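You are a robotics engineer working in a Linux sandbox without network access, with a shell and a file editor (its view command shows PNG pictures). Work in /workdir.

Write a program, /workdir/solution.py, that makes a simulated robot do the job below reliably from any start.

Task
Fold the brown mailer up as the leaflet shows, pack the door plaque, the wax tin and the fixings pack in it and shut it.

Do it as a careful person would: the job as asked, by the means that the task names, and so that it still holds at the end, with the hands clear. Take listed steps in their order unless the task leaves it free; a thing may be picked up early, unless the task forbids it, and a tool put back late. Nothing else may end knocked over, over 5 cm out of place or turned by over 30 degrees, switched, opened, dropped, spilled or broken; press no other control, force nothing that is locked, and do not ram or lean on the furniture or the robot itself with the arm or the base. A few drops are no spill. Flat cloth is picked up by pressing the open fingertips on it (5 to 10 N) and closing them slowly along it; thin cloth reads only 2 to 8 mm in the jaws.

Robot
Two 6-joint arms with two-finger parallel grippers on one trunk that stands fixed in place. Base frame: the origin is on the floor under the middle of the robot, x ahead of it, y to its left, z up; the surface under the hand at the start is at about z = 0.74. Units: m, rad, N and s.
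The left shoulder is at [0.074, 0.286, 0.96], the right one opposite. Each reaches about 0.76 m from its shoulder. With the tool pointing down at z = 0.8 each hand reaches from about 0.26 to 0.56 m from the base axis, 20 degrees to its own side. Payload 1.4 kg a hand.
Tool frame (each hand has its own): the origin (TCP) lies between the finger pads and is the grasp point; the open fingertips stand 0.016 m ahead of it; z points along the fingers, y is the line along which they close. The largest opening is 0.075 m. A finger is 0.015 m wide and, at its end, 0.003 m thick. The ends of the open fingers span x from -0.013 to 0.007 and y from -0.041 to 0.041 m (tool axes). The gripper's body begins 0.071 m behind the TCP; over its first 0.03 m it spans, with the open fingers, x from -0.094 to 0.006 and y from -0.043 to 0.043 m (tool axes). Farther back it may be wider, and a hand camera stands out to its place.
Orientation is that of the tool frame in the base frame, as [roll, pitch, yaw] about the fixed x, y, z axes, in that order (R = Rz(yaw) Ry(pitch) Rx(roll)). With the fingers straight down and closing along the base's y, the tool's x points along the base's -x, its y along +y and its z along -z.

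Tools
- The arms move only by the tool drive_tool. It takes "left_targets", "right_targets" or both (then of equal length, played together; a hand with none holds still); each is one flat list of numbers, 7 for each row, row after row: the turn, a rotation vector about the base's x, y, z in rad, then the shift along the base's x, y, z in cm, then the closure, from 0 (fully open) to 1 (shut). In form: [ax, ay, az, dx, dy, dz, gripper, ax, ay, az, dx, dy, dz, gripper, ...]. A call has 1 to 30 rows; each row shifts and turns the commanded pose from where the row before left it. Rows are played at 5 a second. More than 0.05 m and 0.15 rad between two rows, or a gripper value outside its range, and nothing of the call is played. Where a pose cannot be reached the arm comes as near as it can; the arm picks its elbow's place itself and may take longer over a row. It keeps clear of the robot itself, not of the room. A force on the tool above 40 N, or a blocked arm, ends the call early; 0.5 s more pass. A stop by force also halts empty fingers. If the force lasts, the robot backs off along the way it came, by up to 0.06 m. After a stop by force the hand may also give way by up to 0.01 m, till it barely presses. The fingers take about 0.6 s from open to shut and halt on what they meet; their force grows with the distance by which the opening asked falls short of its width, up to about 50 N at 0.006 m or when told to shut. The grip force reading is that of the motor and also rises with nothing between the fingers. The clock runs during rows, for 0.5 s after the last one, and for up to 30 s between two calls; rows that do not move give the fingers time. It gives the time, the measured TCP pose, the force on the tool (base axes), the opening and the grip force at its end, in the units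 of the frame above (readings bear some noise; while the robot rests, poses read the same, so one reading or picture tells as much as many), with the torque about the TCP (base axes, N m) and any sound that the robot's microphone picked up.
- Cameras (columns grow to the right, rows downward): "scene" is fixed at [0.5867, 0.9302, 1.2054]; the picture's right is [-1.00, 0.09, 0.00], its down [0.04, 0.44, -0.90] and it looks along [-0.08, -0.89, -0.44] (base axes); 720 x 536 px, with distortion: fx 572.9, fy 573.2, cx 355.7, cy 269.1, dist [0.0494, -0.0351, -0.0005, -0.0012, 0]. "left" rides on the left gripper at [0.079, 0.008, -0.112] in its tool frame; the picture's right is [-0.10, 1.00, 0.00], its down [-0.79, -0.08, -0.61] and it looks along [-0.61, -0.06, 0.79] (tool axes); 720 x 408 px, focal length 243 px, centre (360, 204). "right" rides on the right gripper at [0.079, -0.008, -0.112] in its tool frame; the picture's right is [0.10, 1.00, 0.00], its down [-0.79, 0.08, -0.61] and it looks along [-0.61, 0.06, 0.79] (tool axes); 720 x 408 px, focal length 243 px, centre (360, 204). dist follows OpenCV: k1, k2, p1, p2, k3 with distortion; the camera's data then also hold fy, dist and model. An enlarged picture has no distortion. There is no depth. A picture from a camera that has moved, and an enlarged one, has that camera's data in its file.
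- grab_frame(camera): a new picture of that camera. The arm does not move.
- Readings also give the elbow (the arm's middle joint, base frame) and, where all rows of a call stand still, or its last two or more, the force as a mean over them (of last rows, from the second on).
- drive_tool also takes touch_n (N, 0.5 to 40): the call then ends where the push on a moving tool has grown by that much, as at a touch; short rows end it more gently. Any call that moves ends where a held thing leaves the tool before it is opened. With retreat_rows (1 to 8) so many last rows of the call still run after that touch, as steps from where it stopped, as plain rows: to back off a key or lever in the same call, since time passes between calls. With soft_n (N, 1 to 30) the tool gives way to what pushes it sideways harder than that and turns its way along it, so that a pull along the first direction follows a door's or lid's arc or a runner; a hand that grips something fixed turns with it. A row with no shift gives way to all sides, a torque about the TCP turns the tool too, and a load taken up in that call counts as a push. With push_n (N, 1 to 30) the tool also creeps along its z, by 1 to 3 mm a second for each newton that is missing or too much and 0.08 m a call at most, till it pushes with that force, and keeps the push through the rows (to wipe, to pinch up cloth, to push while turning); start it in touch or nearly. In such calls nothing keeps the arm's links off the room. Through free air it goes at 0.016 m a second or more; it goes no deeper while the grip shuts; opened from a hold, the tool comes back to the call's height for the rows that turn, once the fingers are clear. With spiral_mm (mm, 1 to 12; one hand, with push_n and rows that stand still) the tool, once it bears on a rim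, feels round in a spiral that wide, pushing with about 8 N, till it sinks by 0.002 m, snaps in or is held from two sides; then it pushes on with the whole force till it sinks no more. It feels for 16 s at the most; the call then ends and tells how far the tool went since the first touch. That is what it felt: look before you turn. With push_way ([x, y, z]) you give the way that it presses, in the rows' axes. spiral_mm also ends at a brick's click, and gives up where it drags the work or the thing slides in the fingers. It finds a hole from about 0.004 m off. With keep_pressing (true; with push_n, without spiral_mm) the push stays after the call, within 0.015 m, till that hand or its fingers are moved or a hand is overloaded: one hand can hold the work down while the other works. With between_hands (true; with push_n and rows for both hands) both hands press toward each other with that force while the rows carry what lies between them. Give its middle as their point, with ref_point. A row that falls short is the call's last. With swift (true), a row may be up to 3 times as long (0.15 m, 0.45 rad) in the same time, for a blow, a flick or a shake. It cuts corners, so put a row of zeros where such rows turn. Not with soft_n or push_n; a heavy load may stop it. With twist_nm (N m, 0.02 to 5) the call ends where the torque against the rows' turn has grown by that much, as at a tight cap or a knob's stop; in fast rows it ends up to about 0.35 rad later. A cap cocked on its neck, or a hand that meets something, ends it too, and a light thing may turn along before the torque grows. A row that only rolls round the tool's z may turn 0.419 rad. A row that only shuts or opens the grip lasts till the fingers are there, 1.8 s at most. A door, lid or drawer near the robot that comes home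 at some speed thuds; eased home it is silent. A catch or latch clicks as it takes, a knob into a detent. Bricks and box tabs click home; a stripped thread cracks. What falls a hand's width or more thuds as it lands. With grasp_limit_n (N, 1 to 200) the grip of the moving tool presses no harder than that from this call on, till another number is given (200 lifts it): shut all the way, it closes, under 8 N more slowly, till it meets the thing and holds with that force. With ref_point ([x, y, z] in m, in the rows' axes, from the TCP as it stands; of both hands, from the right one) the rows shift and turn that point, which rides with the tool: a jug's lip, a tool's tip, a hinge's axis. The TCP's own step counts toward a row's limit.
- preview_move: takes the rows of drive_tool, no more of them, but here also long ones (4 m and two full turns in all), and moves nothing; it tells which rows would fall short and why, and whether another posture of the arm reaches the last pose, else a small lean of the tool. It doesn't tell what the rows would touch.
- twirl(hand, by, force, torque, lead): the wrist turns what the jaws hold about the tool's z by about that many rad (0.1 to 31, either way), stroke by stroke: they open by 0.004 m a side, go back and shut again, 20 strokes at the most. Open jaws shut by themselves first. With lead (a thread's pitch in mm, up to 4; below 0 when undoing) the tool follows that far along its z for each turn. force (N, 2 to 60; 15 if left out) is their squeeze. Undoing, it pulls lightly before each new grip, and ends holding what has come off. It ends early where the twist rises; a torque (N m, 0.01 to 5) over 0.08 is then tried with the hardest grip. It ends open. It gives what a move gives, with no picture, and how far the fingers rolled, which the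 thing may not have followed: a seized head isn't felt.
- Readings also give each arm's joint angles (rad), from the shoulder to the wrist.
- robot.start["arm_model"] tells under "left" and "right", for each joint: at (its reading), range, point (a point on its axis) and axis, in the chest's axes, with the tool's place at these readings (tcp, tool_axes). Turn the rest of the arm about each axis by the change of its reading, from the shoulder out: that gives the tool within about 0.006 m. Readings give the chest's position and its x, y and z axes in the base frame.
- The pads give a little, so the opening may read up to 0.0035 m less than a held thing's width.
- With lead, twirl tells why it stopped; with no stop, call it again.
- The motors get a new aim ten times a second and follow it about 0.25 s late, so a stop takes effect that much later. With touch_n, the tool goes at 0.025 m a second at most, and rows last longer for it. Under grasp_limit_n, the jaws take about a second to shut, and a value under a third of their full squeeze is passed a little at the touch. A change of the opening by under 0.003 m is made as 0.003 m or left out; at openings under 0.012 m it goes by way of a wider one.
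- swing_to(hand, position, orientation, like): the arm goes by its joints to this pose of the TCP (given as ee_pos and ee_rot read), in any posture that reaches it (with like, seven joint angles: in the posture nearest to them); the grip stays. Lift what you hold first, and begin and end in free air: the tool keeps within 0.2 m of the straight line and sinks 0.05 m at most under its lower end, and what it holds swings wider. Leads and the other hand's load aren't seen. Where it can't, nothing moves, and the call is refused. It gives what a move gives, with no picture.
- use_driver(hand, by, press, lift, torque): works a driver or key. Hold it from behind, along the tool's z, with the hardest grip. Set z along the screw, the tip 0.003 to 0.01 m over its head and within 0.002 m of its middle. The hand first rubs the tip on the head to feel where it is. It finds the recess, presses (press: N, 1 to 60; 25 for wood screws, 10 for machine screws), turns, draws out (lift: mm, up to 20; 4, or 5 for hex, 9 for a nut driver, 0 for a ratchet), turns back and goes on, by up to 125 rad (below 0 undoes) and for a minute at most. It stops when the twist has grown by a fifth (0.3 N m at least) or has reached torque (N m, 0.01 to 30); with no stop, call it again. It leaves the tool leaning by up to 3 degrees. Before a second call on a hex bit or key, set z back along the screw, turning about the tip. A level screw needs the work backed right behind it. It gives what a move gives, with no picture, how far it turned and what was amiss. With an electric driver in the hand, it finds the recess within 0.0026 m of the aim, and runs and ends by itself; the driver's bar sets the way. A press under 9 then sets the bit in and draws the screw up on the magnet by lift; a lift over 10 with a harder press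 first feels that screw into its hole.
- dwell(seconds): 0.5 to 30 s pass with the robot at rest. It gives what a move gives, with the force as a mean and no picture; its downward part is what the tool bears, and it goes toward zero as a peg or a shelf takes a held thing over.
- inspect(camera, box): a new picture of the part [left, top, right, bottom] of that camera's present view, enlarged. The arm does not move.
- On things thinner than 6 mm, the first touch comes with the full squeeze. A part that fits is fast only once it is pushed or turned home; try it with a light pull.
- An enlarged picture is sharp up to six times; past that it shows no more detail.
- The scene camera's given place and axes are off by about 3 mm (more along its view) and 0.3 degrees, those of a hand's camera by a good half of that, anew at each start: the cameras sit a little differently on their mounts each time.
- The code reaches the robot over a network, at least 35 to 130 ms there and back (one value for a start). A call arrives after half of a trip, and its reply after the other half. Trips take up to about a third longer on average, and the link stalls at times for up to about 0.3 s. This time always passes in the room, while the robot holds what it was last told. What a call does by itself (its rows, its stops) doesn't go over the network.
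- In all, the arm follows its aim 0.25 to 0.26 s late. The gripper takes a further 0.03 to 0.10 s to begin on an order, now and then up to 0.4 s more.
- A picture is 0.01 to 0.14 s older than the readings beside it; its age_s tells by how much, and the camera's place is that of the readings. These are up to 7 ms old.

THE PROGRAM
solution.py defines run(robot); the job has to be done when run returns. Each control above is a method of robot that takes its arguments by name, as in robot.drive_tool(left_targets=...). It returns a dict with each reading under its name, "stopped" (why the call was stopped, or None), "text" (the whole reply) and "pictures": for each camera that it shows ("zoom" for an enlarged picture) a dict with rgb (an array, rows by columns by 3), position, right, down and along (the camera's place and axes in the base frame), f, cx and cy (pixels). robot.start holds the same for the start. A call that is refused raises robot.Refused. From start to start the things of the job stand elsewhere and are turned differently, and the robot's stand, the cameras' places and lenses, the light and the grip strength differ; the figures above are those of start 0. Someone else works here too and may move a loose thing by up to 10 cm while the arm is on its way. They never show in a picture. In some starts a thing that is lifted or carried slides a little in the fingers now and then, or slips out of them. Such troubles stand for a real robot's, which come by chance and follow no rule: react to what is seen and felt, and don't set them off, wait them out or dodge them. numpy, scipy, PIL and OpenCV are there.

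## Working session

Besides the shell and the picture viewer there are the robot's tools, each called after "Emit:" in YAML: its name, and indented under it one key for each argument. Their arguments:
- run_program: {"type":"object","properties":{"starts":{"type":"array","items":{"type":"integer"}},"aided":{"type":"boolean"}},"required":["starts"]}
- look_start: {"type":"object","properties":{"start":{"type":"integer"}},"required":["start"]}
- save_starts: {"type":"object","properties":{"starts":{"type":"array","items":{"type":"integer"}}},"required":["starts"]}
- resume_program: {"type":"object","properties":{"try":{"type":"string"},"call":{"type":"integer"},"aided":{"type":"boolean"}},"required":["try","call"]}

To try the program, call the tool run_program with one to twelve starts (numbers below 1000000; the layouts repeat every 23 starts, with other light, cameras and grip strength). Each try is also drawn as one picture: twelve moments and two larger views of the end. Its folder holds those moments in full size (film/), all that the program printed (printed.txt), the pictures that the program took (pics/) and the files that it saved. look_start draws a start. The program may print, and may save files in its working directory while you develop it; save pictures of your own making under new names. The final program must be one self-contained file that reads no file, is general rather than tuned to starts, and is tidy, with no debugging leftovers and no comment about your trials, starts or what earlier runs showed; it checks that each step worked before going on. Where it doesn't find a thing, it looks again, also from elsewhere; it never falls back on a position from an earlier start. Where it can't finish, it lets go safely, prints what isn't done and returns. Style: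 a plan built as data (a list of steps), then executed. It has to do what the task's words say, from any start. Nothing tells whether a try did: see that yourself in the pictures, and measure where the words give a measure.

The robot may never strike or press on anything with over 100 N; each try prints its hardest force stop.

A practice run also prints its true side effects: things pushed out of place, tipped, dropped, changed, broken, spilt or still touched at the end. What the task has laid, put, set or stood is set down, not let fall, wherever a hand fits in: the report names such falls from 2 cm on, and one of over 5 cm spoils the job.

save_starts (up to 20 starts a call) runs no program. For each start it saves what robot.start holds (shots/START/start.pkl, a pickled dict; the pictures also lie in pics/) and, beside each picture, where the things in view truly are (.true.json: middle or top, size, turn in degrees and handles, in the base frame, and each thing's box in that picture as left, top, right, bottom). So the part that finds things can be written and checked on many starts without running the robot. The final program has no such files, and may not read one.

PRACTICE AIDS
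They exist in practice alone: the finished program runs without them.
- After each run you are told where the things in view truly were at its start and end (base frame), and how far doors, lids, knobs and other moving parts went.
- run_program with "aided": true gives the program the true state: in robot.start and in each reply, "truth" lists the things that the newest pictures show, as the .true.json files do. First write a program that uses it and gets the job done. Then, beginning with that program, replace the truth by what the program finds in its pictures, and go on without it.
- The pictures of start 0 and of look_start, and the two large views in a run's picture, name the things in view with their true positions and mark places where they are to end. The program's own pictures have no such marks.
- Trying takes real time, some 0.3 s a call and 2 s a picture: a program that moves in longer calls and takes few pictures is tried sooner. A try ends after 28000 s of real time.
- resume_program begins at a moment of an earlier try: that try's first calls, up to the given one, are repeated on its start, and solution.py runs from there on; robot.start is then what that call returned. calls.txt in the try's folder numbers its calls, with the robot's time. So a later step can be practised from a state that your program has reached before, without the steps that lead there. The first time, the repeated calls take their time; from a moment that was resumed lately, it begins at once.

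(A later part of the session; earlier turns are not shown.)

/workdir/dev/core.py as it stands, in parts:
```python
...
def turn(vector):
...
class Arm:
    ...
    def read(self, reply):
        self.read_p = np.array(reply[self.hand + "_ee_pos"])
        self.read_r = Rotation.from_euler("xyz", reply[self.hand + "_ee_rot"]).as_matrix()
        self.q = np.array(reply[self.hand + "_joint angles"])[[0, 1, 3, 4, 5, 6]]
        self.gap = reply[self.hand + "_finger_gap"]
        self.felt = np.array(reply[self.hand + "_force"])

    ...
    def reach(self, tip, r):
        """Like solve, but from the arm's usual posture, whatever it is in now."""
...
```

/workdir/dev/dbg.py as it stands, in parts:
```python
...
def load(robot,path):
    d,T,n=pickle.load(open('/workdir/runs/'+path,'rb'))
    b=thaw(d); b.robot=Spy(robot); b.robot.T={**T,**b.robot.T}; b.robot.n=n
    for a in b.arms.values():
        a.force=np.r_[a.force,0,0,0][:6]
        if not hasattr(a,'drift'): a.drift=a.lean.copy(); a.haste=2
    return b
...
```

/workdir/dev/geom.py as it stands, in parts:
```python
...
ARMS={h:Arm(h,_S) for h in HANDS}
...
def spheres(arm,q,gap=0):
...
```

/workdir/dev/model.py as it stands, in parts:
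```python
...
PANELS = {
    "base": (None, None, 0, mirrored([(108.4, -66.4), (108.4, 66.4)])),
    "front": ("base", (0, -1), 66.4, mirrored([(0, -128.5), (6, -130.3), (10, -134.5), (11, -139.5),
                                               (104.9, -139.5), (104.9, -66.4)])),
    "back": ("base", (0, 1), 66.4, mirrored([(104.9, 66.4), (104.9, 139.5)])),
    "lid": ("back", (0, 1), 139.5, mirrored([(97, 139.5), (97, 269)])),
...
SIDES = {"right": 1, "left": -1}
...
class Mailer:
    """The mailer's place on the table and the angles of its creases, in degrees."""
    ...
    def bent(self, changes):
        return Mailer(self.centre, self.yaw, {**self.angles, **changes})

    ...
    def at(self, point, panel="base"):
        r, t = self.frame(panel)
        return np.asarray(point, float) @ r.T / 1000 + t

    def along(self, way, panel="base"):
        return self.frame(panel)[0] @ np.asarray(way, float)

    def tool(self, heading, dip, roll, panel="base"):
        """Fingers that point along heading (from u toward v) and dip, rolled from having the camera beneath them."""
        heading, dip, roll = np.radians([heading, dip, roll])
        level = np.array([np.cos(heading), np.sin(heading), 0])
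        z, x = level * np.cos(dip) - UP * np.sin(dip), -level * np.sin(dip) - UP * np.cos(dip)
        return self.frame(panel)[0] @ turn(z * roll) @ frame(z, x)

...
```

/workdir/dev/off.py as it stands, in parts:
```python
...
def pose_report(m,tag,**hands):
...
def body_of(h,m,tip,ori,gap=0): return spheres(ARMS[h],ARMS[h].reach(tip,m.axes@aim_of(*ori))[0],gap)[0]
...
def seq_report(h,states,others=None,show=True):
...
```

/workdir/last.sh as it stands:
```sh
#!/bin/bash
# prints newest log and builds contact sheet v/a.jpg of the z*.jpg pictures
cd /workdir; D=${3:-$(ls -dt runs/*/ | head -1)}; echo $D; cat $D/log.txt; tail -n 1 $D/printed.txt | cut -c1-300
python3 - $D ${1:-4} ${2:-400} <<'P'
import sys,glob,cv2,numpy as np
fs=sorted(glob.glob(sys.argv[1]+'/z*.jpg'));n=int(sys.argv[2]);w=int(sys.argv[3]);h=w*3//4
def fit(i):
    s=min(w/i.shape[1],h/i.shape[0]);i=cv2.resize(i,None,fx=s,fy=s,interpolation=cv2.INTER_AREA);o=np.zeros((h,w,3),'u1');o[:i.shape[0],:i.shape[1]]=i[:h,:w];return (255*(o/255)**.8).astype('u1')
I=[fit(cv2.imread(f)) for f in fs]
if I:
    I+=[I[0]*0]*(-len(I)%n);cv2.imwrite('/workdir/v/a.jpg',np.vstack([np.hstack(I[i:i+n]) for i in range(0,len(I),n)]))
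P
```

```bash
cd /workdir && cat dev/dbg.py dev/vis1.py dev/cal0.py dev/aid.py dev/x.py dev/off.py
```

```text
import pickle, time, os
LOG=open('log.txt','w')
def log(*a):
    print(*[np.round(x,1) if isinstance(x,np.ndarray) else x for x in a],file=LOG,flush=True)
np.set_printoptions(suppress=True,linewidth=200)
def Rz(a): return turn(UP*a)
class Spy:
    """wraps the robot: counts calls, keeps the truth"""
    def __init__(s,robot):
        s.r=robot; s.start=robot.start; s.Refused=robot.Refused; s.T={}; s.n=0; s.note(robot.start); s.k=0; s.fresh=set()
    def note(s,r):
        s.fresh=set()
        for t in r.get('truth',[]): s.T[t['name'].replace('brown mailer ','')]=t; s.fresh.add(t['name'].replace('brown mailer ',''))
    def __getattr__(s,name):
        def f(**kw):
            r=getattr(s.r,name)(**kw); s.n+=1; s.note(r)
            if name in('drive_tool','swing_to','preview_move','dwell'):
                txt=' '.join(l for l in r['text'].split('\n') if not l.startswith(('left_','right_','chest','clock')) and 'joints allow' not in l)
                if txt: log(f'   !#{s.n}',txt,[k for k in r if not k.startswith(('left_','right_','chest','clock','text','truth','pictures','stopped')) and 'allow' not in k],r['stopped'])
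            return r
        return f
    def box(s):
        m=s.T['brown mailer']; a=np.radians(m['yaw'])
        for p,q in(('right outer wall','left outer wall'),):
            if p in s.fresh and q in s.fresh:
                d=np.array(s.T[p]['pivot'])-s.T[q]['pivot']; a=np.arctan2(d[1],d[0])
        return np.array(m['centre'][:2]+[TABLE]),Rz(a)
    def ang(s):
        return ' '.join(f"{''.join(w[0] for w in n.split()) if n!='lid' else n}{'' if n in s.fresh else '?'}={t['now']:.0f}" for n,t in s.T.items() if 'now' in t and abs(t['now'])>0.7)
def state(b,tag,*hands):
    s=b.robot; c,B=s.box(); m=s.T['brown mailer']
    txt=' '.join(l for l in b.reply['text'].split('\n') if not l.startswith(('left_','right_','chest','clock')) and 'joints allow' not in l)
    out=[f"#{s.n} t{b.reply['clock']} {tag}"]
    for h in hands:
        a=b.arms[h]; out+=[h[0],B.T@(a.pose()[0]-c)*1000,'e',B.T@(a.pose()[0]-a.pose(a.aim)[0])*1000,'F',np.round(B.T@a.felt).astype(int)]+(['gap',round(a.gap*1000,1)] if a.gap>.001 else [])
    log(*out,'|',s.ang(),'|',m['centre'],m['yaw'],f"tilt{m['tilt']}" if m['tilt'] else '',f'MISS {b.worst*1000:.0f}' if getattr(b,'worst',0)>.002 else ''); b.worst=0
def zoom(b,name,P=None,size=0.42):
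    s=b.robot; c=b.scene; P=s.box()[0]+[0,0,.04] if P is None else P
    d=np.array(P)-c['position']; z=d@c['along']; x=d@c['right']/z*c['f']+c['cx']; y=d@c['down']/z*c['f']+c['cy']; w=size/z*c['f']/2
    r=s.inspect(camera='scene',box=[int(max(0,x-w)),int(max(0,y-w*.75)),int(min(720,x+w)),int(min(536,y+w*.75))]); p=r['pictures']['zoom']
    s.k+=1; im=p['rgb'][:,:,::-1].copy(); cv2.putText(im,f'{s.n} {name}',(5,25),0,.8,(0,0,255),2); cv2.imwrite(f'z{s.k:02d}.jpg',im)
def snap(b,hand,name=''):
    s=b.robot; p=s.grab_frame(camera=hand)['pictures'][hand]
    s.k+=1; im=p['rgb'][:,:,::-1].copy(); cv2.putText(im,f'{s.n} {name}',(5,25),0,.8,(0,0,255),2); cv2.imwrite(f'z{s.k:02d}.jpg',im); return p
def freeze(o):
    if type(o).__module__=='<run_path>': return ('@',type(o).__name__,{k:freeze(v) for k,v in o.__dict__.items() if k!='robot'})
    if type(o) is dict: return {k:freeze(v) for k,v in o.items()}
    if type(o) is list: return [freeze(v) for v in o]
    return o
def thaw(o):
    if type(o) is tuple and len(o)==3 and type(o[0]) is str and o[0]=='@':
        c=globals()[o[1]]; x=c.__new__(c); x.__dict__.update({k:thaw(v) for k,v in o[2].items()}); return x
    if type(o) is dict: return {k:thaw(v) for k,v in o.items()}
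    if type(o) is list: return [thaw(v) for v in o]
    return o
def save(b):
    s=b.robot; pickle.dump((freeze(b),s.T,s.n),open(f'state{s.n}.pkl','wb')); log('SAVED',s.n)
def load(robot,path):
    d,T,n=pickle.load(open('/workdir/runs/'+path,'rb'))
    b=thaw(d); b.robot=Spy(robot); b.robot.T={**T,**b.robot.T}; b.robot.n=n
    for a in b.arms.values():
        a.force=np.r_[a.force,0,0,0][:6]
        if not hasattr(a,'drift'): a.drift=a.lean.copy(); a.haste=2
    return b
REC=[]
def record(b,tracks):
    for h in tracks:
        a=b.arms[h]; REC.append(dict(h=h,n=b.robot.n,sent=a.sent,q=a.q,aim=a.aim,lean=a.lean.copy(),force=a.force,trim=a.trim.copy(),w=a.weight(a.q),band=a.band(a.q),rows=len(tracks[h])))
    pickle.dump(REC,open('rec.pkl','wb'))
HALF=[(0,-128.5),(6,-130.3),(10,-134.5),(11,-139.5),(104.9,-139.5),(104.9,-137.5),(142,-135),(167.5,-122),(167.5,-74),(163,-69.5),(163,-68),(181.3,-68),(181.3,-64),(259.5,-61),(259.5,-47),(263,-45),(263,-26),(259.5,-24),(259.5,24),(263,26),(263,45),(259.5,47),(259.5,61),(181.3,64),(181.3,68),(163,68),(163,69.5),(167.5,74),(167.5,122),(142,135),(104.9,137.5),(104.9,140),(97,141),(110,144),(120,149),(131,158),(140,168),(151,181),(161.5,197),(161.5,240),(97,263),(97,269),(92.5,269),(92.5,316),(90,326),(83,333),(73,336),(0,336)]
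OUTLINE=np.array(HALF+[(-u,v) for u,v in HALF[-2:0:-1]])/1000
def samples(poly,step=.005):
    P=[];N=[]
    for a,b in zip(poly,np.roll(poly,-1,0)):
        L=np.linalg.norm(b-a)
        if L<.007: continue
        n=max(1,int((L-.004)/step)); d=(b-a)/L
        for k in range(n): P.append(a+d*(.002+(L-.004)*(k+.5)/n));N.append([d[1],-d[0]])
    return np.array(P),np.array(N)
def warm(rgb):
    f=cv2.GaussianBlur(rgb.astype('f4'),(0,0),.7); return (f[...,0]-f[...,2])/(f.sum(-1)+30),f.mean(-1)
def look(im,xy): return cv2.remap(im,xy[...,0].astype('f4'),xy[...,1].astype('f4'),cv2.INTER_LINEAR,borderMode=cv2.BORDER_CONSTANT,borderValue=np.nan)
P2,N2=samples(OUTLINE)
def project(P,c,C,pic):
    d=(P-c)@C; z=np.maximum(d[...,2],1e-3); x=d[...,0]/z;y=d[...,1]/z
    return np.stack([x*pic['f']+pic['cx']-.5,y*pic['f']+pic['cy']-.5],-1),d[...,2]
def calibrate(b,h,c0,B):
    arm=b.arms[h]; obs=[]
    N=np.c_[N2,0*N2[:,0]]@B.T;P0=np.c_[P2,0*N2[:,0]]@B.T+c0
    def res(e):
        r=[e/arm.PRIOR]
        for q,sag,c,C,Wt in obs:
            c1,C1=arm.camera(q,e,sag); r.append(Wt@np.r_[c1-c,turn_of(C1@C.T)])
        return np.concatenate(r)
    sg=1 if h=='left' else -1
    for u,v,z,pitch,side,roll in[(40,0,170,0,0,0),(60,0,110,.1,.2,-1.2),(80,60,100,.5,-.3,-.8),(0,60,90,.6,.3,.3),(60,-30,100,.3,-.2,1.3),(150,-20,80,0,.3,.5),(30,-40,70,.1,-.3,0)]:
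        t=c0+B@[-sg*u/1000,v/1000,z/1000]; rad=unit((t-arm.points[0])*[1,1,0])
        R=turn(np.cross(rad,UP)*pitch)@turn(rad*side)@Rz(roll)@frame(-UP,-rad)
        b.fly(h,t,R,1); b.move(**{h:[Way()]})
        pic=b.robot.grab_frame(camera=h)['pictures'][h]; w,gray=warm(pic['rgb']); q=arm.q; sag=FLEX*arm.weight(q)
        c_,C_=arm.camera(q); x=np.zeros(6); pose=lambda x:(c_+x[:3],turn(x[3:])@C_)
        for rad in((50,40,30,20,12,6,3,3) if len(obs)<2 else (25,18,12,6,3,3)):
            c,C=pose(x);P=P0.copy();P[:,2]+=np.where(((c-P)*N).sum(1)>0,.0005,.003)
            a,z=project(P,c,C,pic);t=project(P+np.cross(N,UP)*.001,c,C,pic)[0]-a;t/=np.linalg.norm(t,axis=1)[:,None]+1e-9;n=t[:,::-1]*[1,-1]
            n*=np.sign(((project(P+N*.001,c,C,pic)[0]-a)*n).sum(1))[:,None]
            s=np.arange(-rad-2,rad+2.1,.5);xy=np.clip(a[:,None]+n[:,None]*s[:,None],-9,2000);v=look(w,xy);g=look(gray,xy)
            d=np.nan_to_num(v[:,:-8]-v[:,8:])*(np.nan_to_num(g[:,8:])>62);k=d.argmax(1);ok=(d.max(1)>.07)&(z>.03)
            d2=np.nan_to_num(v[:,2:-6]-v[:,6:-2]);k=np.where(abs(np.arange(d.shape[1])-k[:,None])<=3,d2,-1).argmax(1)
            tg=(a+n*s[4:-4][k][:,None])[ok]
            fit=least_squares(lambda x:np.r_[((project(P[ok],*pose(x),pic)[0]-tg)*n[ok]).sum(1),x/([.02]*3+[.1]*3)],x,loss='cauchy',f_scale=rad/4,x_scale=.01,max_nfev=15); x=fit.x
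        c,C=pose(x); tip,_,pts,ax=arm.pose(q); J=np.vstack([cross(ax,c-pts).T,ax.T])
        cov=np.linalg.inv(fit.jac.T@fit.jac)*4+J@J.T*.002**2+np.diag([.0004]*3+[.001]*3)**2
        obs.append((q,sag,c,C,np.linalg.cholesky(np.linalg.inv(cov)).T))
        before=arm.pose()[0]
        arm.error=least_squares(res,arm.error,loss='soft_l1',f_scale=2,x_scale=arm.PRIOR,max_nfev=15).x
        0 and log(h,ok.sum(),(abs(fit.fun[:-6])<1.5).sum(),'change',(arm.pose()[0]-before)*1000)
    log(h,np.round(arm.error*1000))
def park(b,h):
    sg=1 if h=='left' else -1
    b.fly(**{h:(np.array([.33,sg*.36,.93]),frame([.2,0,-1],[-1,0,0]),1)},floor=.9)
def tool(B,z,x): return frame(B@np.array(z,float),B@np.array(x,float))
SHORT={'front wall':'front','back wall':'back','lid':'lid'}
def pname(n):
    for p in PANELS:
        if p!='base' and all(w in n.split() for w in p.split()) and len(n.split())<=len(p.split())+1 and (p not in('front','back','lid') or n in SHORT): return p
def truth(j):
    s=j.body.robot; t=s.T['brown mailer']; ang=dict(j.mailer.angles) if j.mailer else dict.fromkeys(PANELS,0.)
    for n in s.fresh:
        if 'now' in s.T[n]:
            p=pname(n)
            if p: ang[p]=s.T[n]['now']
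            else: log('unknown',n)
    yaw=t['yaw']
    if {'right outer wall','left outer wall'}<=s.fresh:
        d=np.array(s.T['right outer wall']['pivot'])-s.T['left outer wall']['pivot']; yaw=np.degrees(np.arctan2(d[1],d[0]))
    return Mailer(t['centre'],yaw,ang)
def _look(j,*a,**k): j.mailer=truth(j)
def abbr(p): return ''.join(w[0] for w in p.split()).upper() if ' ' in p else p
def _note(j,tag,*hands):
    b=j.body; s=b.robot; m=truth(j); B=m.axes; out=[f"#{s.n} t{b.reply['clock']:.0f} {tag}"]; fr={pname(n) for n in s.fresh}
    for h in hands:
        a=b.arms[h]; p=a.pose()[0]; I=lambda v:str(np.round(v).astype(int).tolist()).replace(' ','')
        out+=[h[0].upper()+I(B.T@(p-m.centre)*1000),'e'+I(B.T@(p-a.pose(a.aim)[0])*1000),'F'+I(B.T@a.felt)]+([f"gap{a.gap*1000:.1f}/{b.reply[h+'_grasp_force']:.0f}N"] if a.gap>.001 else [])
    t=s.T['brown mailer']
    log(*out,'|',' '.join(f"{abbr(p)}={v:.0f}" for p,v in m.angles.items() if abs(v)>.7 and p in fr),f"| {m.centre[0]*1000:.0f},{m.centre[1]*1000:.0f},{m.yaw:.1f}",f"tilt{t['tilt']}" if t['tilt'] else '',f'MISS {b.worst*1000:.0f}' if getattr(b,'worst',0)>.002 else ''); b.worst=0
Job.look=_look; Job.note=_note
def begin(robot):
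    j=Job(Spy(robot)); j.body.scene={k:v for k,v in robot.start['pictures']['scene'].items() if k!='rgb'}; j.body.reply=robot.start; j.look(); return j
def shot(j,name,P=(0,0,50),size=.42): zoom(j.body,name,truth(j).at(P),size)
def keep(j):
    s=j.body.robot; j.body.reply={k:v for k,v in j.body.reply.items() if k!='pictures'}; pickle.dump((freeze(j),s.T,s.n),open(f'state{s.n}.pkl','wb')); log('SAVED',s.n)
def resume(robot,path):
    d,T,n=pickle.load(open('/workdir/runs/'+path,'rb')); j=thaw(d); s=j.body.robot=Spy(robot); s.T={**T,**s.T}; s.n=n
    for a in j.body.arms.values(): a.skews=cross(np.eye(3),a.axes[:,None])
    return j
def cal(j,h): m=j.mailer; calibrate(j.body,h,m.centre-UP*.0015,m.axes)
def found(robot):
    import glob
    for f in sorted(glob.glob('/workdir/runs/*/state*.pkl'),reverse=True):
        try: r=pickle.load(open(f,'rb'))[0][2]['body'][2]['reply']
        except Exception: continue
        if abs(r['clock']-robot.start['clock'])<.6 and np.allclose(r['left_ee_pos']+r['right_ee_pos'],robot.start['left_ee_pos']+robot.start['right_ee_pos'],atol=.0005):
            j=resume(robot,f[14:]); j.body.worst=0; j.body.obstacles=[]; log('FROM',f[14:]); return j,f[14:]
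def walls(j):
    j.raise_back(); j.stand_back(); j.fold_back(); keep(j); j.crease_front(); j.stand_front(); keep(j)
def ears(j):
    j.home('right'); j.take_front('left',-70,77); j.slide((.39,.31,-40),(.385,.31,-88)); j.drop_front(); j.let_go('left',(0,.05,.03)); keep(j)
    j.press('right',(70,-5),j.mailer.tool(160,42,90),force=18); j.note('hold','right')
    j.fold_ear('left','back',(20,45,230),(22,50,215))
    j.fold_ear('left','front',(28,25,-65),(14,35,-85))
    j.let_go('right',j.mailer.along([.1,0,.08])); keep(j)
    j.press('left',(-40,-10),j.mailer.tool(20,65,0),force=16); j.note('hold','left')
    j.fold_ear('right','back',(188,21,-62),(166,37,-52))
    j.fold_ear('right','front',(180,29,-50),(195,28,-58))
    j.let_go('left',(0,.03,.12)); j.note('end'); keep(j)
def sides(j):
    j.take_front('left',-45,77); j.slide((.385,.35,-87)); j.raise_side('right'); j.home('right'); j.slide((.385,.145,-90)); j.drop_front(); j.let_go('left',(0,.15,.04)); keep(j)
    j.take_front('right',45,-68); j.raise_side('left'); keep(j); j.right_back(); keep(j)
def run(robot):
    j,p=found(robot); b=j.body; h='left'
    try:
        b.move(left=[j.astride(h,87,30),j.astride(h,95,29,grip_for(.032))],options={'grasp_limit_n':200})
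        j.seat_tabs('left'); b.move(left=[Way(),Way()],options={'grasp_limit_n':40}); j.drop_front(); keep(j)
        j.roll_over('right'); j.seat_tabs('right'); j.leave_side('right'); j.home('right'); j.look(); j.note('end','left'); shot(j,'tabs',(100,30,10),.12); keep(j)
    except Trouble as e: log('TROUBLE',e)
# offline clearance tools
exec(open('/workdir/dev/geom.py').read()); exec(open('/workdir/dev/model.py').read())
def sd_poly(P,poly):
    a=np.array(poly,float); b=np.roll(a,-1,0); e=b-a; w=P[:,None]-a
    t=np.clip((w*e).sum(2)/(e*e).sum(1),0,1); d=np.linalg.norm(w-t[...,None]*e,axis=2).min(1)
    ins=(((a[:,1]>P[:,None,1])!=(b[:,1]>P[:,None,1]))&(P[:,None,0]<a[:,0]+e[:,0]*w[...,1]/np.where(e[:,1]==0,1e-9,e[:,1]))).sum(1)%2==1
    return np.where(ins,-d,d)
def panel_d(S,m,p):
    r,t=m.frame(p); L=(S[:,:3]-t)@r*1000; d=np.maximum(sd_poly(L[:,:2],PANELS[p][3]),0)
    return np.hypot(d,np.maximum(abs(L[:,2])-1.5,0))-S[:,3]*1000
def clear(h,q,gap,m,touch=(),low=9):
    S,nf=spheres(ARMS[h],q,gap); tip,R=ARMS[h].pose(q)[:2]; hh=-((S[:,:3]-tip)@R[:,2])*1000; hh[nf:]=999
    out={}
    for p in PANELS:
        d=panel_d(S,m,p); out[p]=(d+np.clip(45-hh,0,45)*.28).min() if p in touch else d.min()
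    out['table']=((S[:,2]-S[:,3]-TABLE)*1000)[hh>20].min()
    out['BODY']=sd_box(S,[-.3,-.5,.806],[.161,.5,.863])[:-9].min()*1000
    return S,out
def margin(h,q): a=ARMS[h]; return np.minimum(q-a.low,a.high-q)
def pose_report(m,tag,**hands):
    "hands: h=(tip,R,gap,touch)"
    SS=[];txt=[tag.ljust(14)]
    for h,(tip,R,gap,touch) in hands.items():
        q,miss=ARMS[h].reach(tip,R); S,o=clear(h,q,gap,m,touch); SS.append(S)
        mg=margin(h,q); w=sorted(o.items(),key=lambda x:x[1])
        txt.append(f"{h[0].upper()}:"+(f" MISS{miss*1000:.0f}" if miss>.0015 else '')+f" q{np.round(q,1).tolist()}".replace(', ',',')+(f" lim{mg.argmin()}:{mg.min():.2f}" if mg.min()<.2 else '')+' '+' '.join(f"{k.replace(' ','_')}={v:.0f}" for k,v in w if v<(25 if k=='BODY' else 12) and not(k in touch and v>2)))
    if len(SS)==2: txt.append(f"arms={dist_ss(*SS).min()*1000:.0f}")
    print(' | '.join(txt))
def lean(az,el):
    "direction the fingers point: azimuth from +u toward +v, and degrees below the horizontal"
    az,el=np.radians([az,el]); return np.array([np.cos(az)*np.cos(el),np.sin(az)*np.cos(el),-np.sin(el)])
def aim_of(az,el,roll):
    "box-frame tool axes; roll 0 = camera side down (toward the way the hand leans from)"
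    z=lean(az,el); x=lean(az,el+90); return turn(z*np.radians(roll))@frame(z,x)
def score(h,states,ori,others=None,verbose=False):
    sc=[];q=None
    for i,(m,tip,gap,touch) in enumerate(states):
        R=m.axes@aim_of(*(ori(i) if callable(ori) else ori))
        q,miss=ARMS[h].reach(tip,R) if q is None else ARMS[h].solve(tip,R,q)
        if miss>.02: return -100-miss*1000
        S,o=clear(h,q,gap,m,touch); o['BODY']-=12; o['table']+=8
        o['joint']=margin(h,q).min()*60+3-miss*4000; o['elbow']=(q[2]-.35)*60
        if others is not None and others[i] is not None: o['arm']=dist_ss(S,others[i]).min()*1000-18
        sc+=list(o.values())
        if verbose: print('   ',i,np.round(q,1),{k:round(v) for k,v in sorted(o.items(),key=lambda x:x[1])[:4] if v<20})
    sc=np.array(sc); return -4*np.log(np.exp(-np.clip(sc,-150,99)/4).sum()+np.exp(-25/4))
def body_of(h,m,tip,ori,gap=0): return spheres(ARMS[h],ARMS[h].reach(tip,m.axes@aim_of(*ori))[0],gap)[0]
def search(h,states,others=None,az=(-180,180),el=(10,90),roll=(-180,180),n=150,keep=2,seed=0):
    rg=np.random.default_rng(seed); lo,hi=np.array([az,el,roll],float).T
    C=sorted([(score(h,states,o,others),tuple(o)) for o in rg.uniform(lo,hi,(n,3))],reverse=True)[:keep]
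    out=[]
    for s,o in C:
        o=np.array(o)
        for sg in np.geomspace(18,4,45):
            o2=np.clip(o+rg.normal(0,sg,3)*[1,.6,1.3],lo,hi); s2=score(h,states,o2,others)
            if s2>s: s,o=s2,o2
        out.append((round(s,1),np.round(o).astype(int).tolist()))
    out.sort(reverse=True); print(h,out); score(h,states,out[0][1],others,True); return out[0][1]
def seq_report(h,states,others=None,show=True):
    "states: (mailer,tip,R,gap,touch) followed continuously"
    q=None; worst=(99,)
    for i,(m,tip,R,gap,touch) in enumerate(states):
        q,miss=ARMS[h].reach(tip,R) if q is None else ARMS[h].solve(tip,R,q,60)
        S,o=clear(h,q,gap,m,touch); o['BODY']-=12; mg=margin(h,q); o[f'joint{mg.argmin()}']=mg.min()*60+3-miss*4000; o['elbow']=(q[2]-.35)*60
        if others is not None: o['arm']=dist_ss(S,others).min()*1000-18
        w=sorted(o.items(),key=lambda x:x[1]); worst=min(worst,(round(w[0][1]),w[0][0],i))
        if show: print('   ',i,np.round(q,1),{k:round(v) for k,v in w[:4] if v<20})
    return worst
def grasp_R(m,panel,inward,lam,flip=1):
    "tool in the panel's plane, pointing along inward turned by lam about w"
    z=turn(UP*np.radians(lam))@np.array([*inward,0.]); return m.frame(panel)[0]@frame(z,flip*np.cross(z,UP))
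def cmd_q(h,tip,R,F=(0,0,0),M=(0,0,0)):
    a=ARMS[h]; q=a.reach(tip,R)[0]; t,_,P,A=a.pose(q); return q+(np.cross(A,t-P)@np.array(F,float)+A@np.array(M,float))/STIFFNESS
def cmd_gap(l,r,gl=0,gr=0): return round(dist_ss(spheres(ARMS['left'],l,gl)[0],spheres(ARMS['right'],r,gr)[0]).min()*1000)
def sc(h,st,H):
    q=None;S_=[]
    for m,tip,R,gap,touch in st:
        q,miss=ARMS[h].reach(tip,R) if q is None else ARMS[h].solve(tip,R,q,60)
        if miss>.02: return -100-miss*1000
        S,o=clear(h,q,gap,m,touch); o['BODY']-=12; o['table']+=5; o['j']=margin(h,q).min()*60+3-miss*4000; o['elbow']=(q[2]-.35)*60
        if H is not None: o['arm']=dist_ss(S[::2],H[::2]).min()*1000-25
        S_+=list(o.values())
    return -4*np.log(np.exp(-np.clip(S_,-150,99)/4).sum()+np.exp(-25/4))
def opt(f,x0,sig,n=60,seed=0):
    rg=np.random.default_rng(seed); best=max([(f(np.array(x,float)),i) for i,x in enumerate(x0)]); s,x=best[0],np.array(x0[best[1]],float)
    for g in np.geomspace(1,.25,n):
        y=x+rg.normal(0,1,x.shape)*sig*g; t=f(y)
        if t>s: s,x=t,y
    return round(s,1),np.round(x).astype(int).tolist()
```

```bash
cd /workdir && ./last.sh 4 400 runs/072_start20/ ; ls runs/072_start20 runs/072_start20/film; cat o4.py | head -80; cat dev/geom.py
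```

```text
runs/072_start20/
FROM 059_start20/state286.pkl
#289 t590 shut L[-106,-3,25] e[2,-7,-3] F[1,0,4] gap8.4/58N | front=86 back=85 RFE=80 RBE=80 RO=37 RT=1 RI=1 LFE=90 LBE=90 LO=90 LT=70 LI=110 | 394,146,-91.1  
   !#291 heard: click, click ['heard'] None
#292 t595 palm L[-105,-2,11] e[3,-6,-2] F[0,0,17] gap9.5/4N | front=86 back=86 RFE=80 RBE=81 RO=36 RT=1 RI=1 LFE=90 LBE=90 LO=90 LT=83 LI=98 | 394,146,-91.1  
#295 t600 free R[44,-74,100] e[0,2,-3] F[0,0,0] gap37.8/0N | front=87 back=86 lid=2 RFE=81 RBE=81 RO=36 RT=1 LFE=90 LBE=90 LO=90 LT=83 LI=98 | 393,147,-90.8 tilt1 
SAVED 295
#298 t612 upright R[131,9,114] e[-6,-1,2] F[1,-1,1] gap55.6/0N | front=87 back=87 RFE=90 RBE=90 RO=90 RT=3 RI=3 LFE=90 LBE=90 LO=90 LT=83 LI=98 | 394,148,-90.8 tilt1 
#299 t615 82 R[88,-1,76] e[-5,-4,-7] F[1,-1,3] gap55.6/0N | front=87 back=87 RFE=90 RBE=90 RO=89 RT=84 RI=12 LFE=90 LBE=90 LO=90 LT=83 LI=98 | 394,153,-90.3 tilt1 
#300 t617 32 R[97,9,33] e[-7,2,4] F[-2,1,2] gap31.9/1N | front=87 back=87 RFE=90 RBE=90 RO=89 RT=98 RI=56 LFE=90 LBE=90 LO=90 LT=83 LI=98 | 394,155,-89.7 tilt1 
#302 t621 shut R[104,9,35] e[-12,4,7] F[0,0,2] gap15.7/46N | front=87 back=87 RFE=90 RBE=90 RO=89 RT=78 RI=93 LFE=90 LBE=90 LO=90 LT=83 LI=98 | 395,157,-89.2  
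#305 t627 palm R[103,6,14] e[-10,1,1] F[0,1,12] gap18.4/6N | front=87 back=87 RFE=90 RBE=90 RO=89 RT=77 RI=94 LFE=90 LBE=90 LO=90 LT=82 LI=98 | 395,155,-89.2 tilt1 
#306 t629 palm R[103,7,14] e[-10,1,1] F[0,0,11] gap18.4/6N | front=87 back=87 RFE=90 RBE=90 RO=89 RT=76 RI=95 LFE=90 LBE=90 LO=90 LT=82 LI=98 | 395,155,-89.5 tilt1 
#307 t632 palm R[103,6,14] e[-10,1,1] F[-1,0,11] gap18.4/6N | front=87 back=87 RFE=90 RBE=90 RO=89 RT=76 RI=95 LFE=90 LBE=90 LO=90 LT=82 LI=98 | 395,155,-89.5 tilt1 
#310 t636 shut R[105,10,23] e[0,-1,-5] F[-1,0,-3] gap8.4/58N | front=87 back=87 RFE=90 RBE=90 RO=90 RT=70 RI=110 LFE=90 LBE=90 LO=90 LT=82 LI=98 | 392,147,-90.8 tilt1 
   !#312 heard: click, click ['heard'] None
#313 t642 palm R[105,6,11] e[-3,-4,-2] F[-1,0,16] gap9.2/6N | front=88 back=88 RFE=90 RBE=90 RO=90 RT=81 RI=99 LFE=90 LBE=90 LO=90 LT=82 LI=98 | 393,150,-90.5 tilt1 
#315 t647 free R[108,-42,95] e[1,-2,-5] F[-2,2,-1] gap40.2/0N | front=88 back=88 RFE=90 RBE=90 RO=90 RT=81 RI=99 LFE=90 LBE=90 LO=90 LT=82 LI=98 | 393,149,-90.8  
#317 t650 end L[-106,1,18] e[-1,-5,-4] F[0,0,-1] gap8.9/31N | front=88 back=88 lid=1 RFE=90 RO=90 RT=81 RI=99 LFE=90 LBE=90 LO=90 LT=82 LI=98 | 393,149,-90.5  
SAVED 318
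runs/072_start20:
calls.txt
film
film.png
log.txt
pics
printed.txt
rec.pkl
solution.py
state295.pkl
state318.pkl
z01.jpg

runs/072_start20/film:
00_583s.png
01_583s.png
02_615s.png
03_615s.png
04_615s.png
05_615s.png
06_647s.png
07_647s.png
08_647s.png
09_647s.png
10_651s.png
11_651s.png
exec(open('dev/off.py').read())
A={p:0. for p in PANELS}; A.update(front=88.5,back=88.5,lid=1)
for s in SIDES: A.update({s+' front ear':90,s+' back ear':90,s+' outer':90,s+' top':81,s+' inner':99})
m=Mailer((.40,.14),-90,A)
def place(u,v,w,lean,side,yaw=0): return m.at([u,v,w]),turn(m.along([0,np.radians(side),0]))@turn(UP*np.radians(yaw))@turn(m.along([np.radians(lean),0,0]))@m.tool(90,90,0)
print('PACK')
for u,gap,side in((-58,60,13),(4,60,4),(62,52,-9)):
  for lean_ in (22,28,34):
    print(u,lean_,[seq_report('right',[(m,*place(u,0,w,lean_,side),gap,('base',))],show=False) for w in (6,50,100)], np.round(ARMS['right'].reach(*place(u,0,6,lean_,side))[0],2))
hold=lambda h,u,sl:spheres(ARMS[h],ARMS[h].reach(m.at([u,-121,0],'front'),m.tool(90-90*np.sign(sl),abs(sl),0))[0],3)[0]
HR,HL=hold('right',45,-68),hold('left',-45,77)
print('TUCK')
for dip in (20,35,48):
  st=[]
  for lid,tuck in((1,0),(3,30),(3,60),(0,90),(-3,112)):
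    b=m.bent({'lid':lid,'tuck':tuck}); R=turn(m.along([np.radians(lid+tuck-1.5),0,0]))@m.tool(0,dip,0)
    st.append((b,b.at([-70,312,0],'tuck'),R,3,('tuck',)))
  print(dip); seq_report('left',st,HR)
print('WING')
for h,H in(('left',HR),('right',HL)):
 for dip in (15,30):
  sg=SIDES[h]; st=[]; R=m.tool(90+90*sg,dip,0)
  for a,(du,dv) in((0,(52,8)),(30,(45,-20)),(60,(26,-34)),(90,(3,-38)),(120,(-20,-38)),(140,(-42,-38))):
    b=m.bent({h+' wing':a,'tuck':62}); st.append((b,b.at([sg*(97+du),139.5+62,-dv-22],'lid'),R,44,(h+' wing','lid')))
  print(h,dip); seq_report(h,st,H)
# offline kinematic / clearance model
import pickle,sys,re,numpy as np,cv2
exec(open('/workdir/dev/core.py').read())
np.set_printoptions(suppress=True,linewidth=200,precision=2)
_S=pickle.load(open('/workdir/shots/5/start.pkl','rb'))
ARMS={h:Arm(h,_S) for h in HANDS}
def Rz(a): return turn(UP*a)
def seg(a,b,r,n): return [(*(np.array(a)+(np.array(b)-np.array(a))*t),r) for t in np.linspace(0,1,n)]
def hand_spheres(gap):
    "x,y,z(tool frame about the tip),r in mm"
    S=[]
    for s in(-1,1):
        for h,xm in((1.2,-3.5),(6,-9),(13,-16),(22,-25),(33,-36),(44,-46),(54,-58),(64,-80),(73,-88)):
            th=np.interp(h,[0,25,67],[2.2,7,20]); r=min(th/2,8)
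            for x in np.linspace(8.5-r,xm+2+r,max(3,int((6-xm)/max(2.2*r,5))+1)):
                S.append((x,s*(gap/2+th-r),-h,r))
                if h>60: S.append((x,s*(gap/2+r),-h,r))
    nf=len(S)
    for x in np.linspace(-82,-2,6):
        for y in np.linspace(-31,31,5): S.append((x,y,-92,12))
    S+=seg((-42,0,-120),(-42,0,-195),29,5)+[(-80,0,-114,14)]+seg((-10,0,-139),(75,0,-139),6,9)+[(90,0,-139,17)]
    return np.array(S)/1000,nf
_H={}
def spheres(arm,q,gap=0):
    g=int(round(gap/5)*5)
    if g not in _H: _H[g]=hand_spheres(g)
    H,nf=_H[g]; tip,R,P,A=arm.pose(q)
    S=[np.c_[H[:,:3]@R.T+tip,H[:,3]]]
    w=tip+R@[-.042,0,-.183]; j4=w+np.cross(A[4],A[3])*np.sign(np.cross(A[4],A[3])@(P[3]-w))*.07
    el=P[2]; up=np.cross(A[3],unit(j4-el)); up*=np.sign(up[2])
    S.append(np.array(seg(w+A[4]*.045,w+A[4]*.066,.033,2)+seg(w+A[4]*.04,j4,.03,3)+seg(j4-A[3]*.012,j4+A[3]*.012,.033,2)+seg(j4,el+up*.04,.032,8)+seg(el,P[1],.04,7)))
    return np.vstack(S),nf
def dist_ss(A,B): return (np.linalg.norm(A[:,None,:3]-B[None,:,:3],axis=2)-A[:,None,3]-B[None,:,3])
def sd_box(S,lo,hi):
    d=np.maximum(np.array(lo)-S[:,:3],S[:,:3]-hi); return np.linalg.norm(np.maximum(d,0),axis=1)+np.minimum(d.max(1),0)-S[:,3]
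```

View /workdir/start0/pics/000_scene.png

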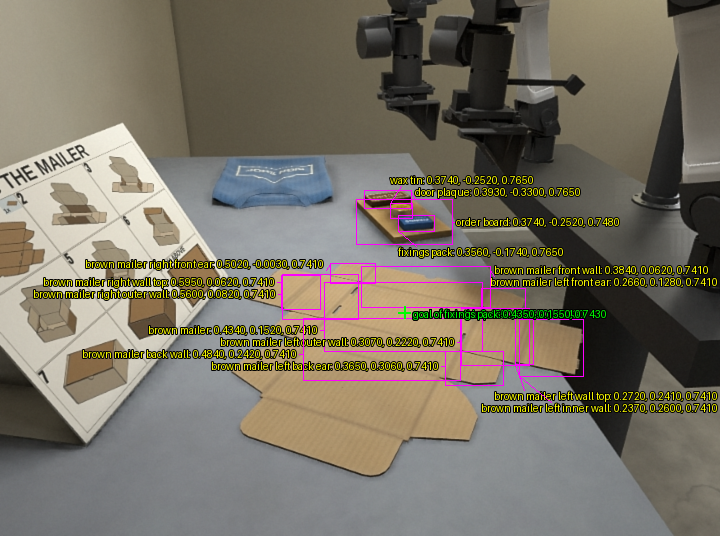

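```bash
cd /workdir && cat > o5.py <<'E'
exec(open('dev/off.py').read())
A={p:0. for p in PANELS}; A.update(front=88.5,back=88.5,lid=1)
for s in SIDES: A.update({s+' front ear':90,s+' back ear':90,s+' outer':90,s+' top':81,s+' inner':99})
m=Mailer((.40,.14),-90,A)
hold=lambda h,u,sl:spheres(ARMS[h],ARMS[h].reach(m.at([u,-121,0],'front'),m.tool(90-90*np.sign(sl),abs(sl),0))[0],3)[0]
HR,HL=hold('right',45,-68),hold('left',-45,77)
print('WING')
for h,H,dips in(('left',HR,(35,42)),('right',HL,(20,))):
 for dip in dips:
  sg=SIDES[h]; st=[]; R=m.tool(90+90*sg,dip,0)
  for a,du,w,hh in((0,48,-12,52),(30,40,18,52),(60,24,35,56),(90,3,39,62),(120,-20,39,70),(140,-42,39,74),(145,-64,39,74)):
    b=m.bent({h+' wing':a}); st.append((b,b.at([sg*(97+du),139.5+hh,w-24],'lid'),R,48,(h+' wing','lid')))
  print(h,dip); seq_report(h,st,H)
m=m.bent({'left wing':85,'right wing':85})
print('TUCK')
for dip in (5,15,25):
  st=[]
  for lid,tuck in((1,0),(3,30),(3,60),(0,90),(-3,104)):
    b=m.bent({'lid':lid,'tuck':tuck}); R=turn(m.along([np.radians(lid+tuck-1.5),0,0]))@m.tool(180,dip,0)
    st.append((b,b.at([72,305,0],'tuck'),R,3,('tuck',)))
  print(dip); seq_report('right',st,HL)
print('BACKSTOP')
for u,o in((-60,(-15,45,-90)),(-60,(-25,45,-90)),(-40,(-25,45,-90)),(-60,(-20,40,0)),(-40,(-25,50,-60)),(-40,(-25,50,90))):
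    pose_report(m.bent({'tuck':58}),str((u,o)),left=(m.at([u,125,-4],'back'),m.tool(*o),0,('back',)))
HB=body_of('left',m,m.at([-40,125,-4],'back'),(-25,45,-90))
print('CORNER')
for roll in(90,-90):
 for u in (10,40):
  st=[]
  for lid,tuck,dip,gap in((1,58,85,66),(15,72,82,66),(30,88,76,62),(45,108,68,52),(60,114,60,46),(68,110,55,46)):
    b=m.bent({'lid':lid,'tuck':tuck}); R=m.tool(90,dip,roll); y=R[:,1]*np.sign(R[:,1]@m.along([0,1,0]))
    st.append((b,b.at([u,269+36,-2],'tuck')+y*gap/2000,R,gap,('tuck','lid')))
  print(roll,u); seq_report('right',st,HB)
E
python3 o5.py
```

```text
WING
left 35
    0 [-0.2  0.9  1.   1.5  0.6 -2. ] {'left wing': 0, 'joint3': 5}
    1 [-0.2  0.8  1.3  1.4  0.6 -2. ] {'left wing': 0, 'joint5': 8}
    2 [-0.2  0.7  1.4  1.3  0.6 -1.9] {'left wing': 6, 'joint5': 11}
    3 [-0.2  0.6  1.5  1.2  0.6 -1.9] {'left wing': 10, 'joint5': 15, 'lid': 17, 'tuck': 17}
    4 [-0.1  0.6  1.5  1.2  0.6 -1.8] {'tuck': 4, 'lid': 8, 'left wing': 9}
    5 [-0.1  0.6  1.6  1.1  0.6 -1.7] {'tuck': -11, 'lid': 8, 'left wing': 9}
    6 [ 0.   0.5  1.6  1.   0.6 -1.6] {'tuck': -12, 'lid': -2, 'left wing': -1}
left 42
    0 [-0.2  0.9  1.1  1.4  0.8 -1.9] {'left wing': -4, 'joint3': 11}
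    1 [-0.2  0.7  1.3  1.3  0.8 -1.9] {'left wing': -2, 'joint5': 14}
    2 [-0.2  0.6  1.5  1.2  0.7 -1.8] {'left wing': 2, 'joint5': 17}
    3 [-0.1  0.6  1.5  1.2  0.7 -1.7] {'left wing': 5, 'tuck': 10, 'lid': 12}
    4 [-0.1  0.5  1.6  1.1  0.7 -1.7] {'tuck': -7, 'lid': 8, 'left wing': 9}
    5 [-0.   0.5  1.6  1.   0.7 -1.6] {'tuck': -12, 'lid': 8, 'left wing': 9}
    6 [ 0.1  0.5  1.6  1.   0.7 -1.5] {'tuck': -14, 'lid': -4, 'left wing': 2}
right 20
    0 [ 0.3  0.7  1.6  0.1  0.5 -0.8] {'right wing': 5}
    1 [ 0.3  0.7  1.8 -0.   0.5 -0.8] {'right wing': 7}
    2 [ 0.4  0.6  1.8 -0.1  0.5 -0.7] {'right wing': 13}
    3 [ 0.4  0.6  1.8 -0.2  0.5 -0.6] {'right wing': 14}
    4 [ 0.5  0.6  1.8 -0.2  0.6 -0.6] {'lid': 11, 'right wing': 12, 'tuck': 15}
    5 [ 0.5  0.7  1.7 -0.2  0.6 -0.5] {'tuck': 8, 'lid': 8, 'right wing': 8}
    6 [ 0.6  0.7  1.7 -0.2  0.7 -0.5] {'tuck': -12, 'lid': 1, 'right wing': 3}
TUCK
5
    0 [ 0.4  0.6  1.8 -0.6  0.4 -0.2] {'tuck': 7}
    1 [ 0.5  0.5  2.  -0.8  0.5 -0.7] {'tuck': 8}
    2 [ 0.5  0.5  2.2 -1.1  0.6 -1.1] {'tuck': 8}
    3 [ 0.5  0.6  2.2 -1.3  0.6 -1.5] {'right wing': 7, 'tuck': 8, 'joint3': 15}
    4 [ 0.5  0.7  2.2 -1.4  0.6 -1.7] {'right wing': -1, 'tuck': 8, 'joint3': 10}
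15
    0 [ 0.5  0.5  1.6 -0.   0.5 -0.5] {'tuck': 7}
    1 [ 0.5  0.4  2.  -0.5  0.7 -0.8] {'tuck': 7}
    2 [ 0.6  0.4  2.3 -0.9  0.8 -1.2] {'tuck': 7}
    3 [ 0.6  0.6  2.3 -1.4  0.9 -1.6] {'tuck': 7, 'right wing': 8, 'joint3': 13}
    4 [ 0.6  0.7  2.3 -1.5  0.9 -1.7] {'right wing': -1, 'joint3': 1, 'tuck': 7}
25
    0 [ 0.5  0.6  1.4  0.4  0.6 -0.7] {'tuck': 7}
    1 [ 0.6  0.3  1.9 -0.2  0.9 -0.9] {'tuck': 7}
    2 [ 0.7  0.3  2.3 -0.8  1.1 -1.2] {'tuck': 7}
    3 [ 0.7  0.6  2.4 -1.4  1.1 -1.6] {'tuck': 7, 'right wing': 10, 'joint3': 11}
    4 [ 0.7  0.7  2.3 -1.5  1.1 -1.7] {'joint3': -15, 'right wing': 1, 'tuck': 6}
BACKSTOP
(-60, (-15, 45, -90)) | L: q[-0.0,1.2,0.9,1.4,0.8,-0.4] lim3:0.19 lid=-3 left_wing=4
(-60, (-25, 45, -90)) | L: MISS5 q[-0.0,1.2,0.7,1.5,0.9,-0.5] lim3:0.04 lid=-3 left_wing=5
(-40, (-25, 45, -90)) | L: MISS4 q[0.0,1.3,0.7,1.5,0.9,-0.5] lim3:0.04 lid=-2
(-60, (-20, 40, 0)) | L: MISS5 q[-0.0,0.9,1.2,1.3,0.8,-2.0] lim5:0.04 left_wing=-12 lid=-12 tuck=2
(-40, (-25, 50, -60)) | L: q[0.1,1.1,0.8,1.4,0.9,-1.0] lim3:0.10 lid=-7 left_wing=5
(-40, (-25, 50, 90)) | L: MISS41 q[-0.1,1.1,1.1,1.5,0.8,2.0] lim3:0.04 left_wing=-6 left_inner=-6 lid=-6 back=-6 left_back_ear=-6 left_outer=-5 left_top=-4
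CORNER
90 10
    0 [0.7 1.1 0.2 1.5 1.6 2. ] {'joint3': -178, 'elbow': -12, 'tuck': 2}
    1 [0.8 1.2 0.1 1.5 1.6 2. ] {'joint2': -202, 'elbow': -17, 'tuck': 8}
    2 [0.8 0.9 0.7 1.3 1.6 2. ] {'joint5': -152, 'tuck': 11}
    3 [0.9 0.7 1.3 0.8 1.7 2. ] {'joint5': -166, 'tuck': 7, 'lid': 10}
    4 [1.  0.6 1.6 0.4 1.9 2. ] {'joint5': -171, 'tuck': 1, 'lid': 2, 'right wing': 15}
    5 [1.  0.6 1.8 0.2 2.  2. ] {'joint5': -170, 'tuck': 2, 'lid': 3, 'right wing': 13}
90 40
    0 [0.7 1.2 0.1 1.5 1.6 2. ] {'joint2': -135, 'elbow': -17, 'tuck': -2, 'lid': 15}
    1 [0.7 1.2 0.1 1.5 1.6 2. ] {'joint2': -123, 'elbow': -17}
    2 [0.8 0.8 1.  1.2 1.6 2. ] {'joint5': -137, 'tuck': 11}
    3 [0.9 0.6 1.4 0.8 1.7 2. ] {'joint5': -151, 'tuck': 7, 'lid': 12, 'right wing': 16}
    4 [0.9 0.5 1.8 0.4 1.9 2. ] {'joint5': -158, 'tuck': 3, 'lid': 3, 'right wing': 9}
    5 [1.  0.5 1.9 0.2 2.  2. ] {'joint5': -158, 'tuck': 3, 'lid': 5, 'right wing': 10}
-90 10
    0 [ 0.9  1.   0.5  1.3  1.6 -0.7] {'joint3': -258, 'elbow': 7, 'tuck': 9, 'lid': 10}
    1 [ 0.9  1.   0.5  1.3  1.7 -0.7] {'joint3': -161, 'tuck': 0, 'elbow': 7, 'lid': 14}
    2 [ 1.   1.1  0.5  1.3  1.8 -0.6] {'joint3': -77, 'elbow': 7, 'tuck': 9, 'lid': 18}
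    3 [ 1.1  1.1  0.5  1.3  1.9 -0.5] {'joint3': -11, 'elbow': 7, 'tuck': 15, 'lid': 17}
    4 [ 1.1  1.1  0.7  1.1  2.  -0.5] {'tuck': 13, 'lid': 17}
    5 [ 1.2  1.   0.9  0.9  2.1 -0.5] {'tuck': 13, 'lid': 15, 'front': 18}
-90 40
    0 [ 0.8  1.   0.5  1.3  1.6 -0.8] {'joint3': -185, 'elbow': 7, 'tuck': 8}
    1 [ 0.9  1.2  0.2  1.5  1.7 -0.7] {'joint3': -139, 'elbow': -12, 'tuck': 3}
    2 [ 1.   1.1  0.3  1.5  1.8 -0.6] {'joint3': -87, 'elbow': -6, 'tuck': 11}
    3 [ 1.   1.   0.7  1.3  1.9 -0.6] {'tuck': 13, 'elbow': 18, 'joint3': 20}
    4 [ 1.1  0.9  1.1  0.9  2.  -0.5] {'tuck': 13, 'lid': 17}
    5 [ 1.1  0.9  1.2  0.8  2.1 -0.5] {'tuck': 13, 'lid': 15, 'front': 18}
```

```bash
cd /workdir && cat > o6.py <<'E'
exec(open('o5.py').read().split("print('WING')")[0])
m=m.bent({'left wing':85,'right wing':85})
print('BACKSTOP')
for u,o in((40,(190,35,0)),(40,(195,30,90)),(40,(185,35,90)),(60,(200,35,60))):
    pose_report(m.bent({'tuck':58}),str((u,o)),right=(m.at([u,115,-5],'back'),m.tool(*o),0,('back',)))
HB=body_of('right',m,m.at([40,115,-5],'back'),(185,35,90))
print('CORNER')
for roll in(90,-90):
 for u in (-10,):
  st=[]
  for lid,tuck,dip,gap in((1,58,80,70),(20,75,80,68),(35,92,76,60),(48,108,68,52),(60,114,60,48),(68,110,58,48)):
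    b=m.bent({'lid':lid,'tuck':tuck}); R=m.tool(90,dip,roll); y=R[:,1]*np.sign(R[:,1]@m.along([0,1,0]))
    st.append((b,b.at([u,269+38,-2],'tuck')+y*gap/2000,R,gap,('tuck','lid')))
  print(roll,u); seq_report('left',st,HB)
E
python3 o6.py
```

```text
BACKSTOP
(40, (190, 35, 0)) | R: q[0.6,1.0,1.2,0.4,0.7,-0.9] right_wing=-12 lid=-11 back=-3 right_top=6 right_inner=6 right_back_ear=9 right_outer=10 tuck=11
(40, (195, 30, 90)) | R: q[0.5,1.4,0.5,0.8,0.6,0.4] lid=2 right_wing=10
(40, (185, 35, 90)) | R: q[0.5,1.2,1.0,0.4,0.7,0.7] lid=-3 back=-2 right_wing=-1 right_back_ear=3 right_outer=5 right_inner=6 right_top=6
(60, (200, 35, 60)) | R: MISS6 q[0.5,1.4,0.4,1.1,0.6,-0.3] lid=-3 right_wing=-2 back=-1 right_inner=4 right_back_ear=4 right_top=4 right_outer=6
CORNER
90 -10
    0 [ 0.5  0.6  1.   1.4  1.6 -1.1] {'tuck': 12, 'joint3': 14}
    1 [ 0.5  0.4  1.5  1.1  1.7 -1.1] {'tuck': 12}
    2 [ 0.6  0.3  1.8  0.9  1.7 -1. ] {'tuck': 13}
    3 [ 0.7  0.2  2.1  0.6  1.8 -1. ] {'tuck': 13}
    4 [ 0.7  0.1  2.3  0.3  1.9 -0.9] {'tuck': 14, 'lid': 19}
    5 [ 0.7  0.1  2.3  0.2  1.9 -0.9] {'tuck': 14, 'lid': 15, 'front': 15}
-90 -10
    0 [0.3 0.4 1.3 1.3 1.6 1.8] {'tuck': 12, 'joint5': 16}
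    1 [0.3 0.2 1.6 1.1 1.6 1.9] {'tuck': 12, 'joint5': 13}
    2 [0.4 0.1 2.  0.8 1.7 1.9] {'joint5': 11, 'tuck': 13}
    3 [ 0.4 -0.   2.2  0.5  1.7  1.9] {'joint5': 9, 'tuck': 13}
    4 [ 0.5 -0.1  2.5  0.2  1.8  2. ] {'joint5': 8, 'tuck': 14, 'lid': 19}
    5 [ 0.5 -0.1  2.6  0.1  1.8  2. ] {'joint5': 7, 'tuck': 14, 'lid': 15, 'front': 15}
```

```bash
cd /workdir && python3 - <<'E'
import pickle,json
for s in (20,):
    d=json.load(open(f'shots/{s}/pics/000_scene.true.json')) if False else None
import glob
print(glob.glob('shots/20/*')+glob.glob('shots/20/*/*'))
f=[x for x in glob.glob('shots/20/**/*.true.json',recursive=True) if 'scene' in x][0]
d=json.load(open(f))
d=d if isinstance(d,list) else d.get('truth',d)
for t in d:
    if 'mailer' not in t['name'] or t['name'] in('brown mailer','brown mailer lid'): print(t)
E
cat o3.py | head -40
```

```text
['shots/20/start.pkl', 'shots/20/pics', 'shots/20/pics/000_scene.png', 'shots/20/pics/000_left.json', 'shots/20/pics/000_left.png', 'shots/20/pics/000_scene.json', 'shots/20/pics/000_scene.true.json', 'shots/20/pics/000_right.true.json', 'shots/20/pics/000_right.png', 'shots/20/pics/000_left.true.json', 'shots/20/pics/000_right.json']
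exec(open('dev/off.py').read())
A={'back':66,'lid':10,'front':87,'left outer':45,'right outer':40}; A.update({e:82 for e in PANELS if 'ear' in e})
m=Mailer((.385,.145),-90).bent(A)
H=body_of('right',m,m.at([45,-121,0],'front'),(180,68,0),3)
for dip in (55,65,75):
  st=[(k,k.at([-50,310,-14],'tuck'),m.tool(78,d,0),0,('tuck',)) for k,d in ((m.bent({'back':b}),dip+(b-55)*.3) for b in(55,74,94))]
  print(dip,seq_report('left',st,H))Traceback (most recent call last):
  File "<stdin>", line 10, in <module>
TypeError: string indices must be integers, not 'str'
```

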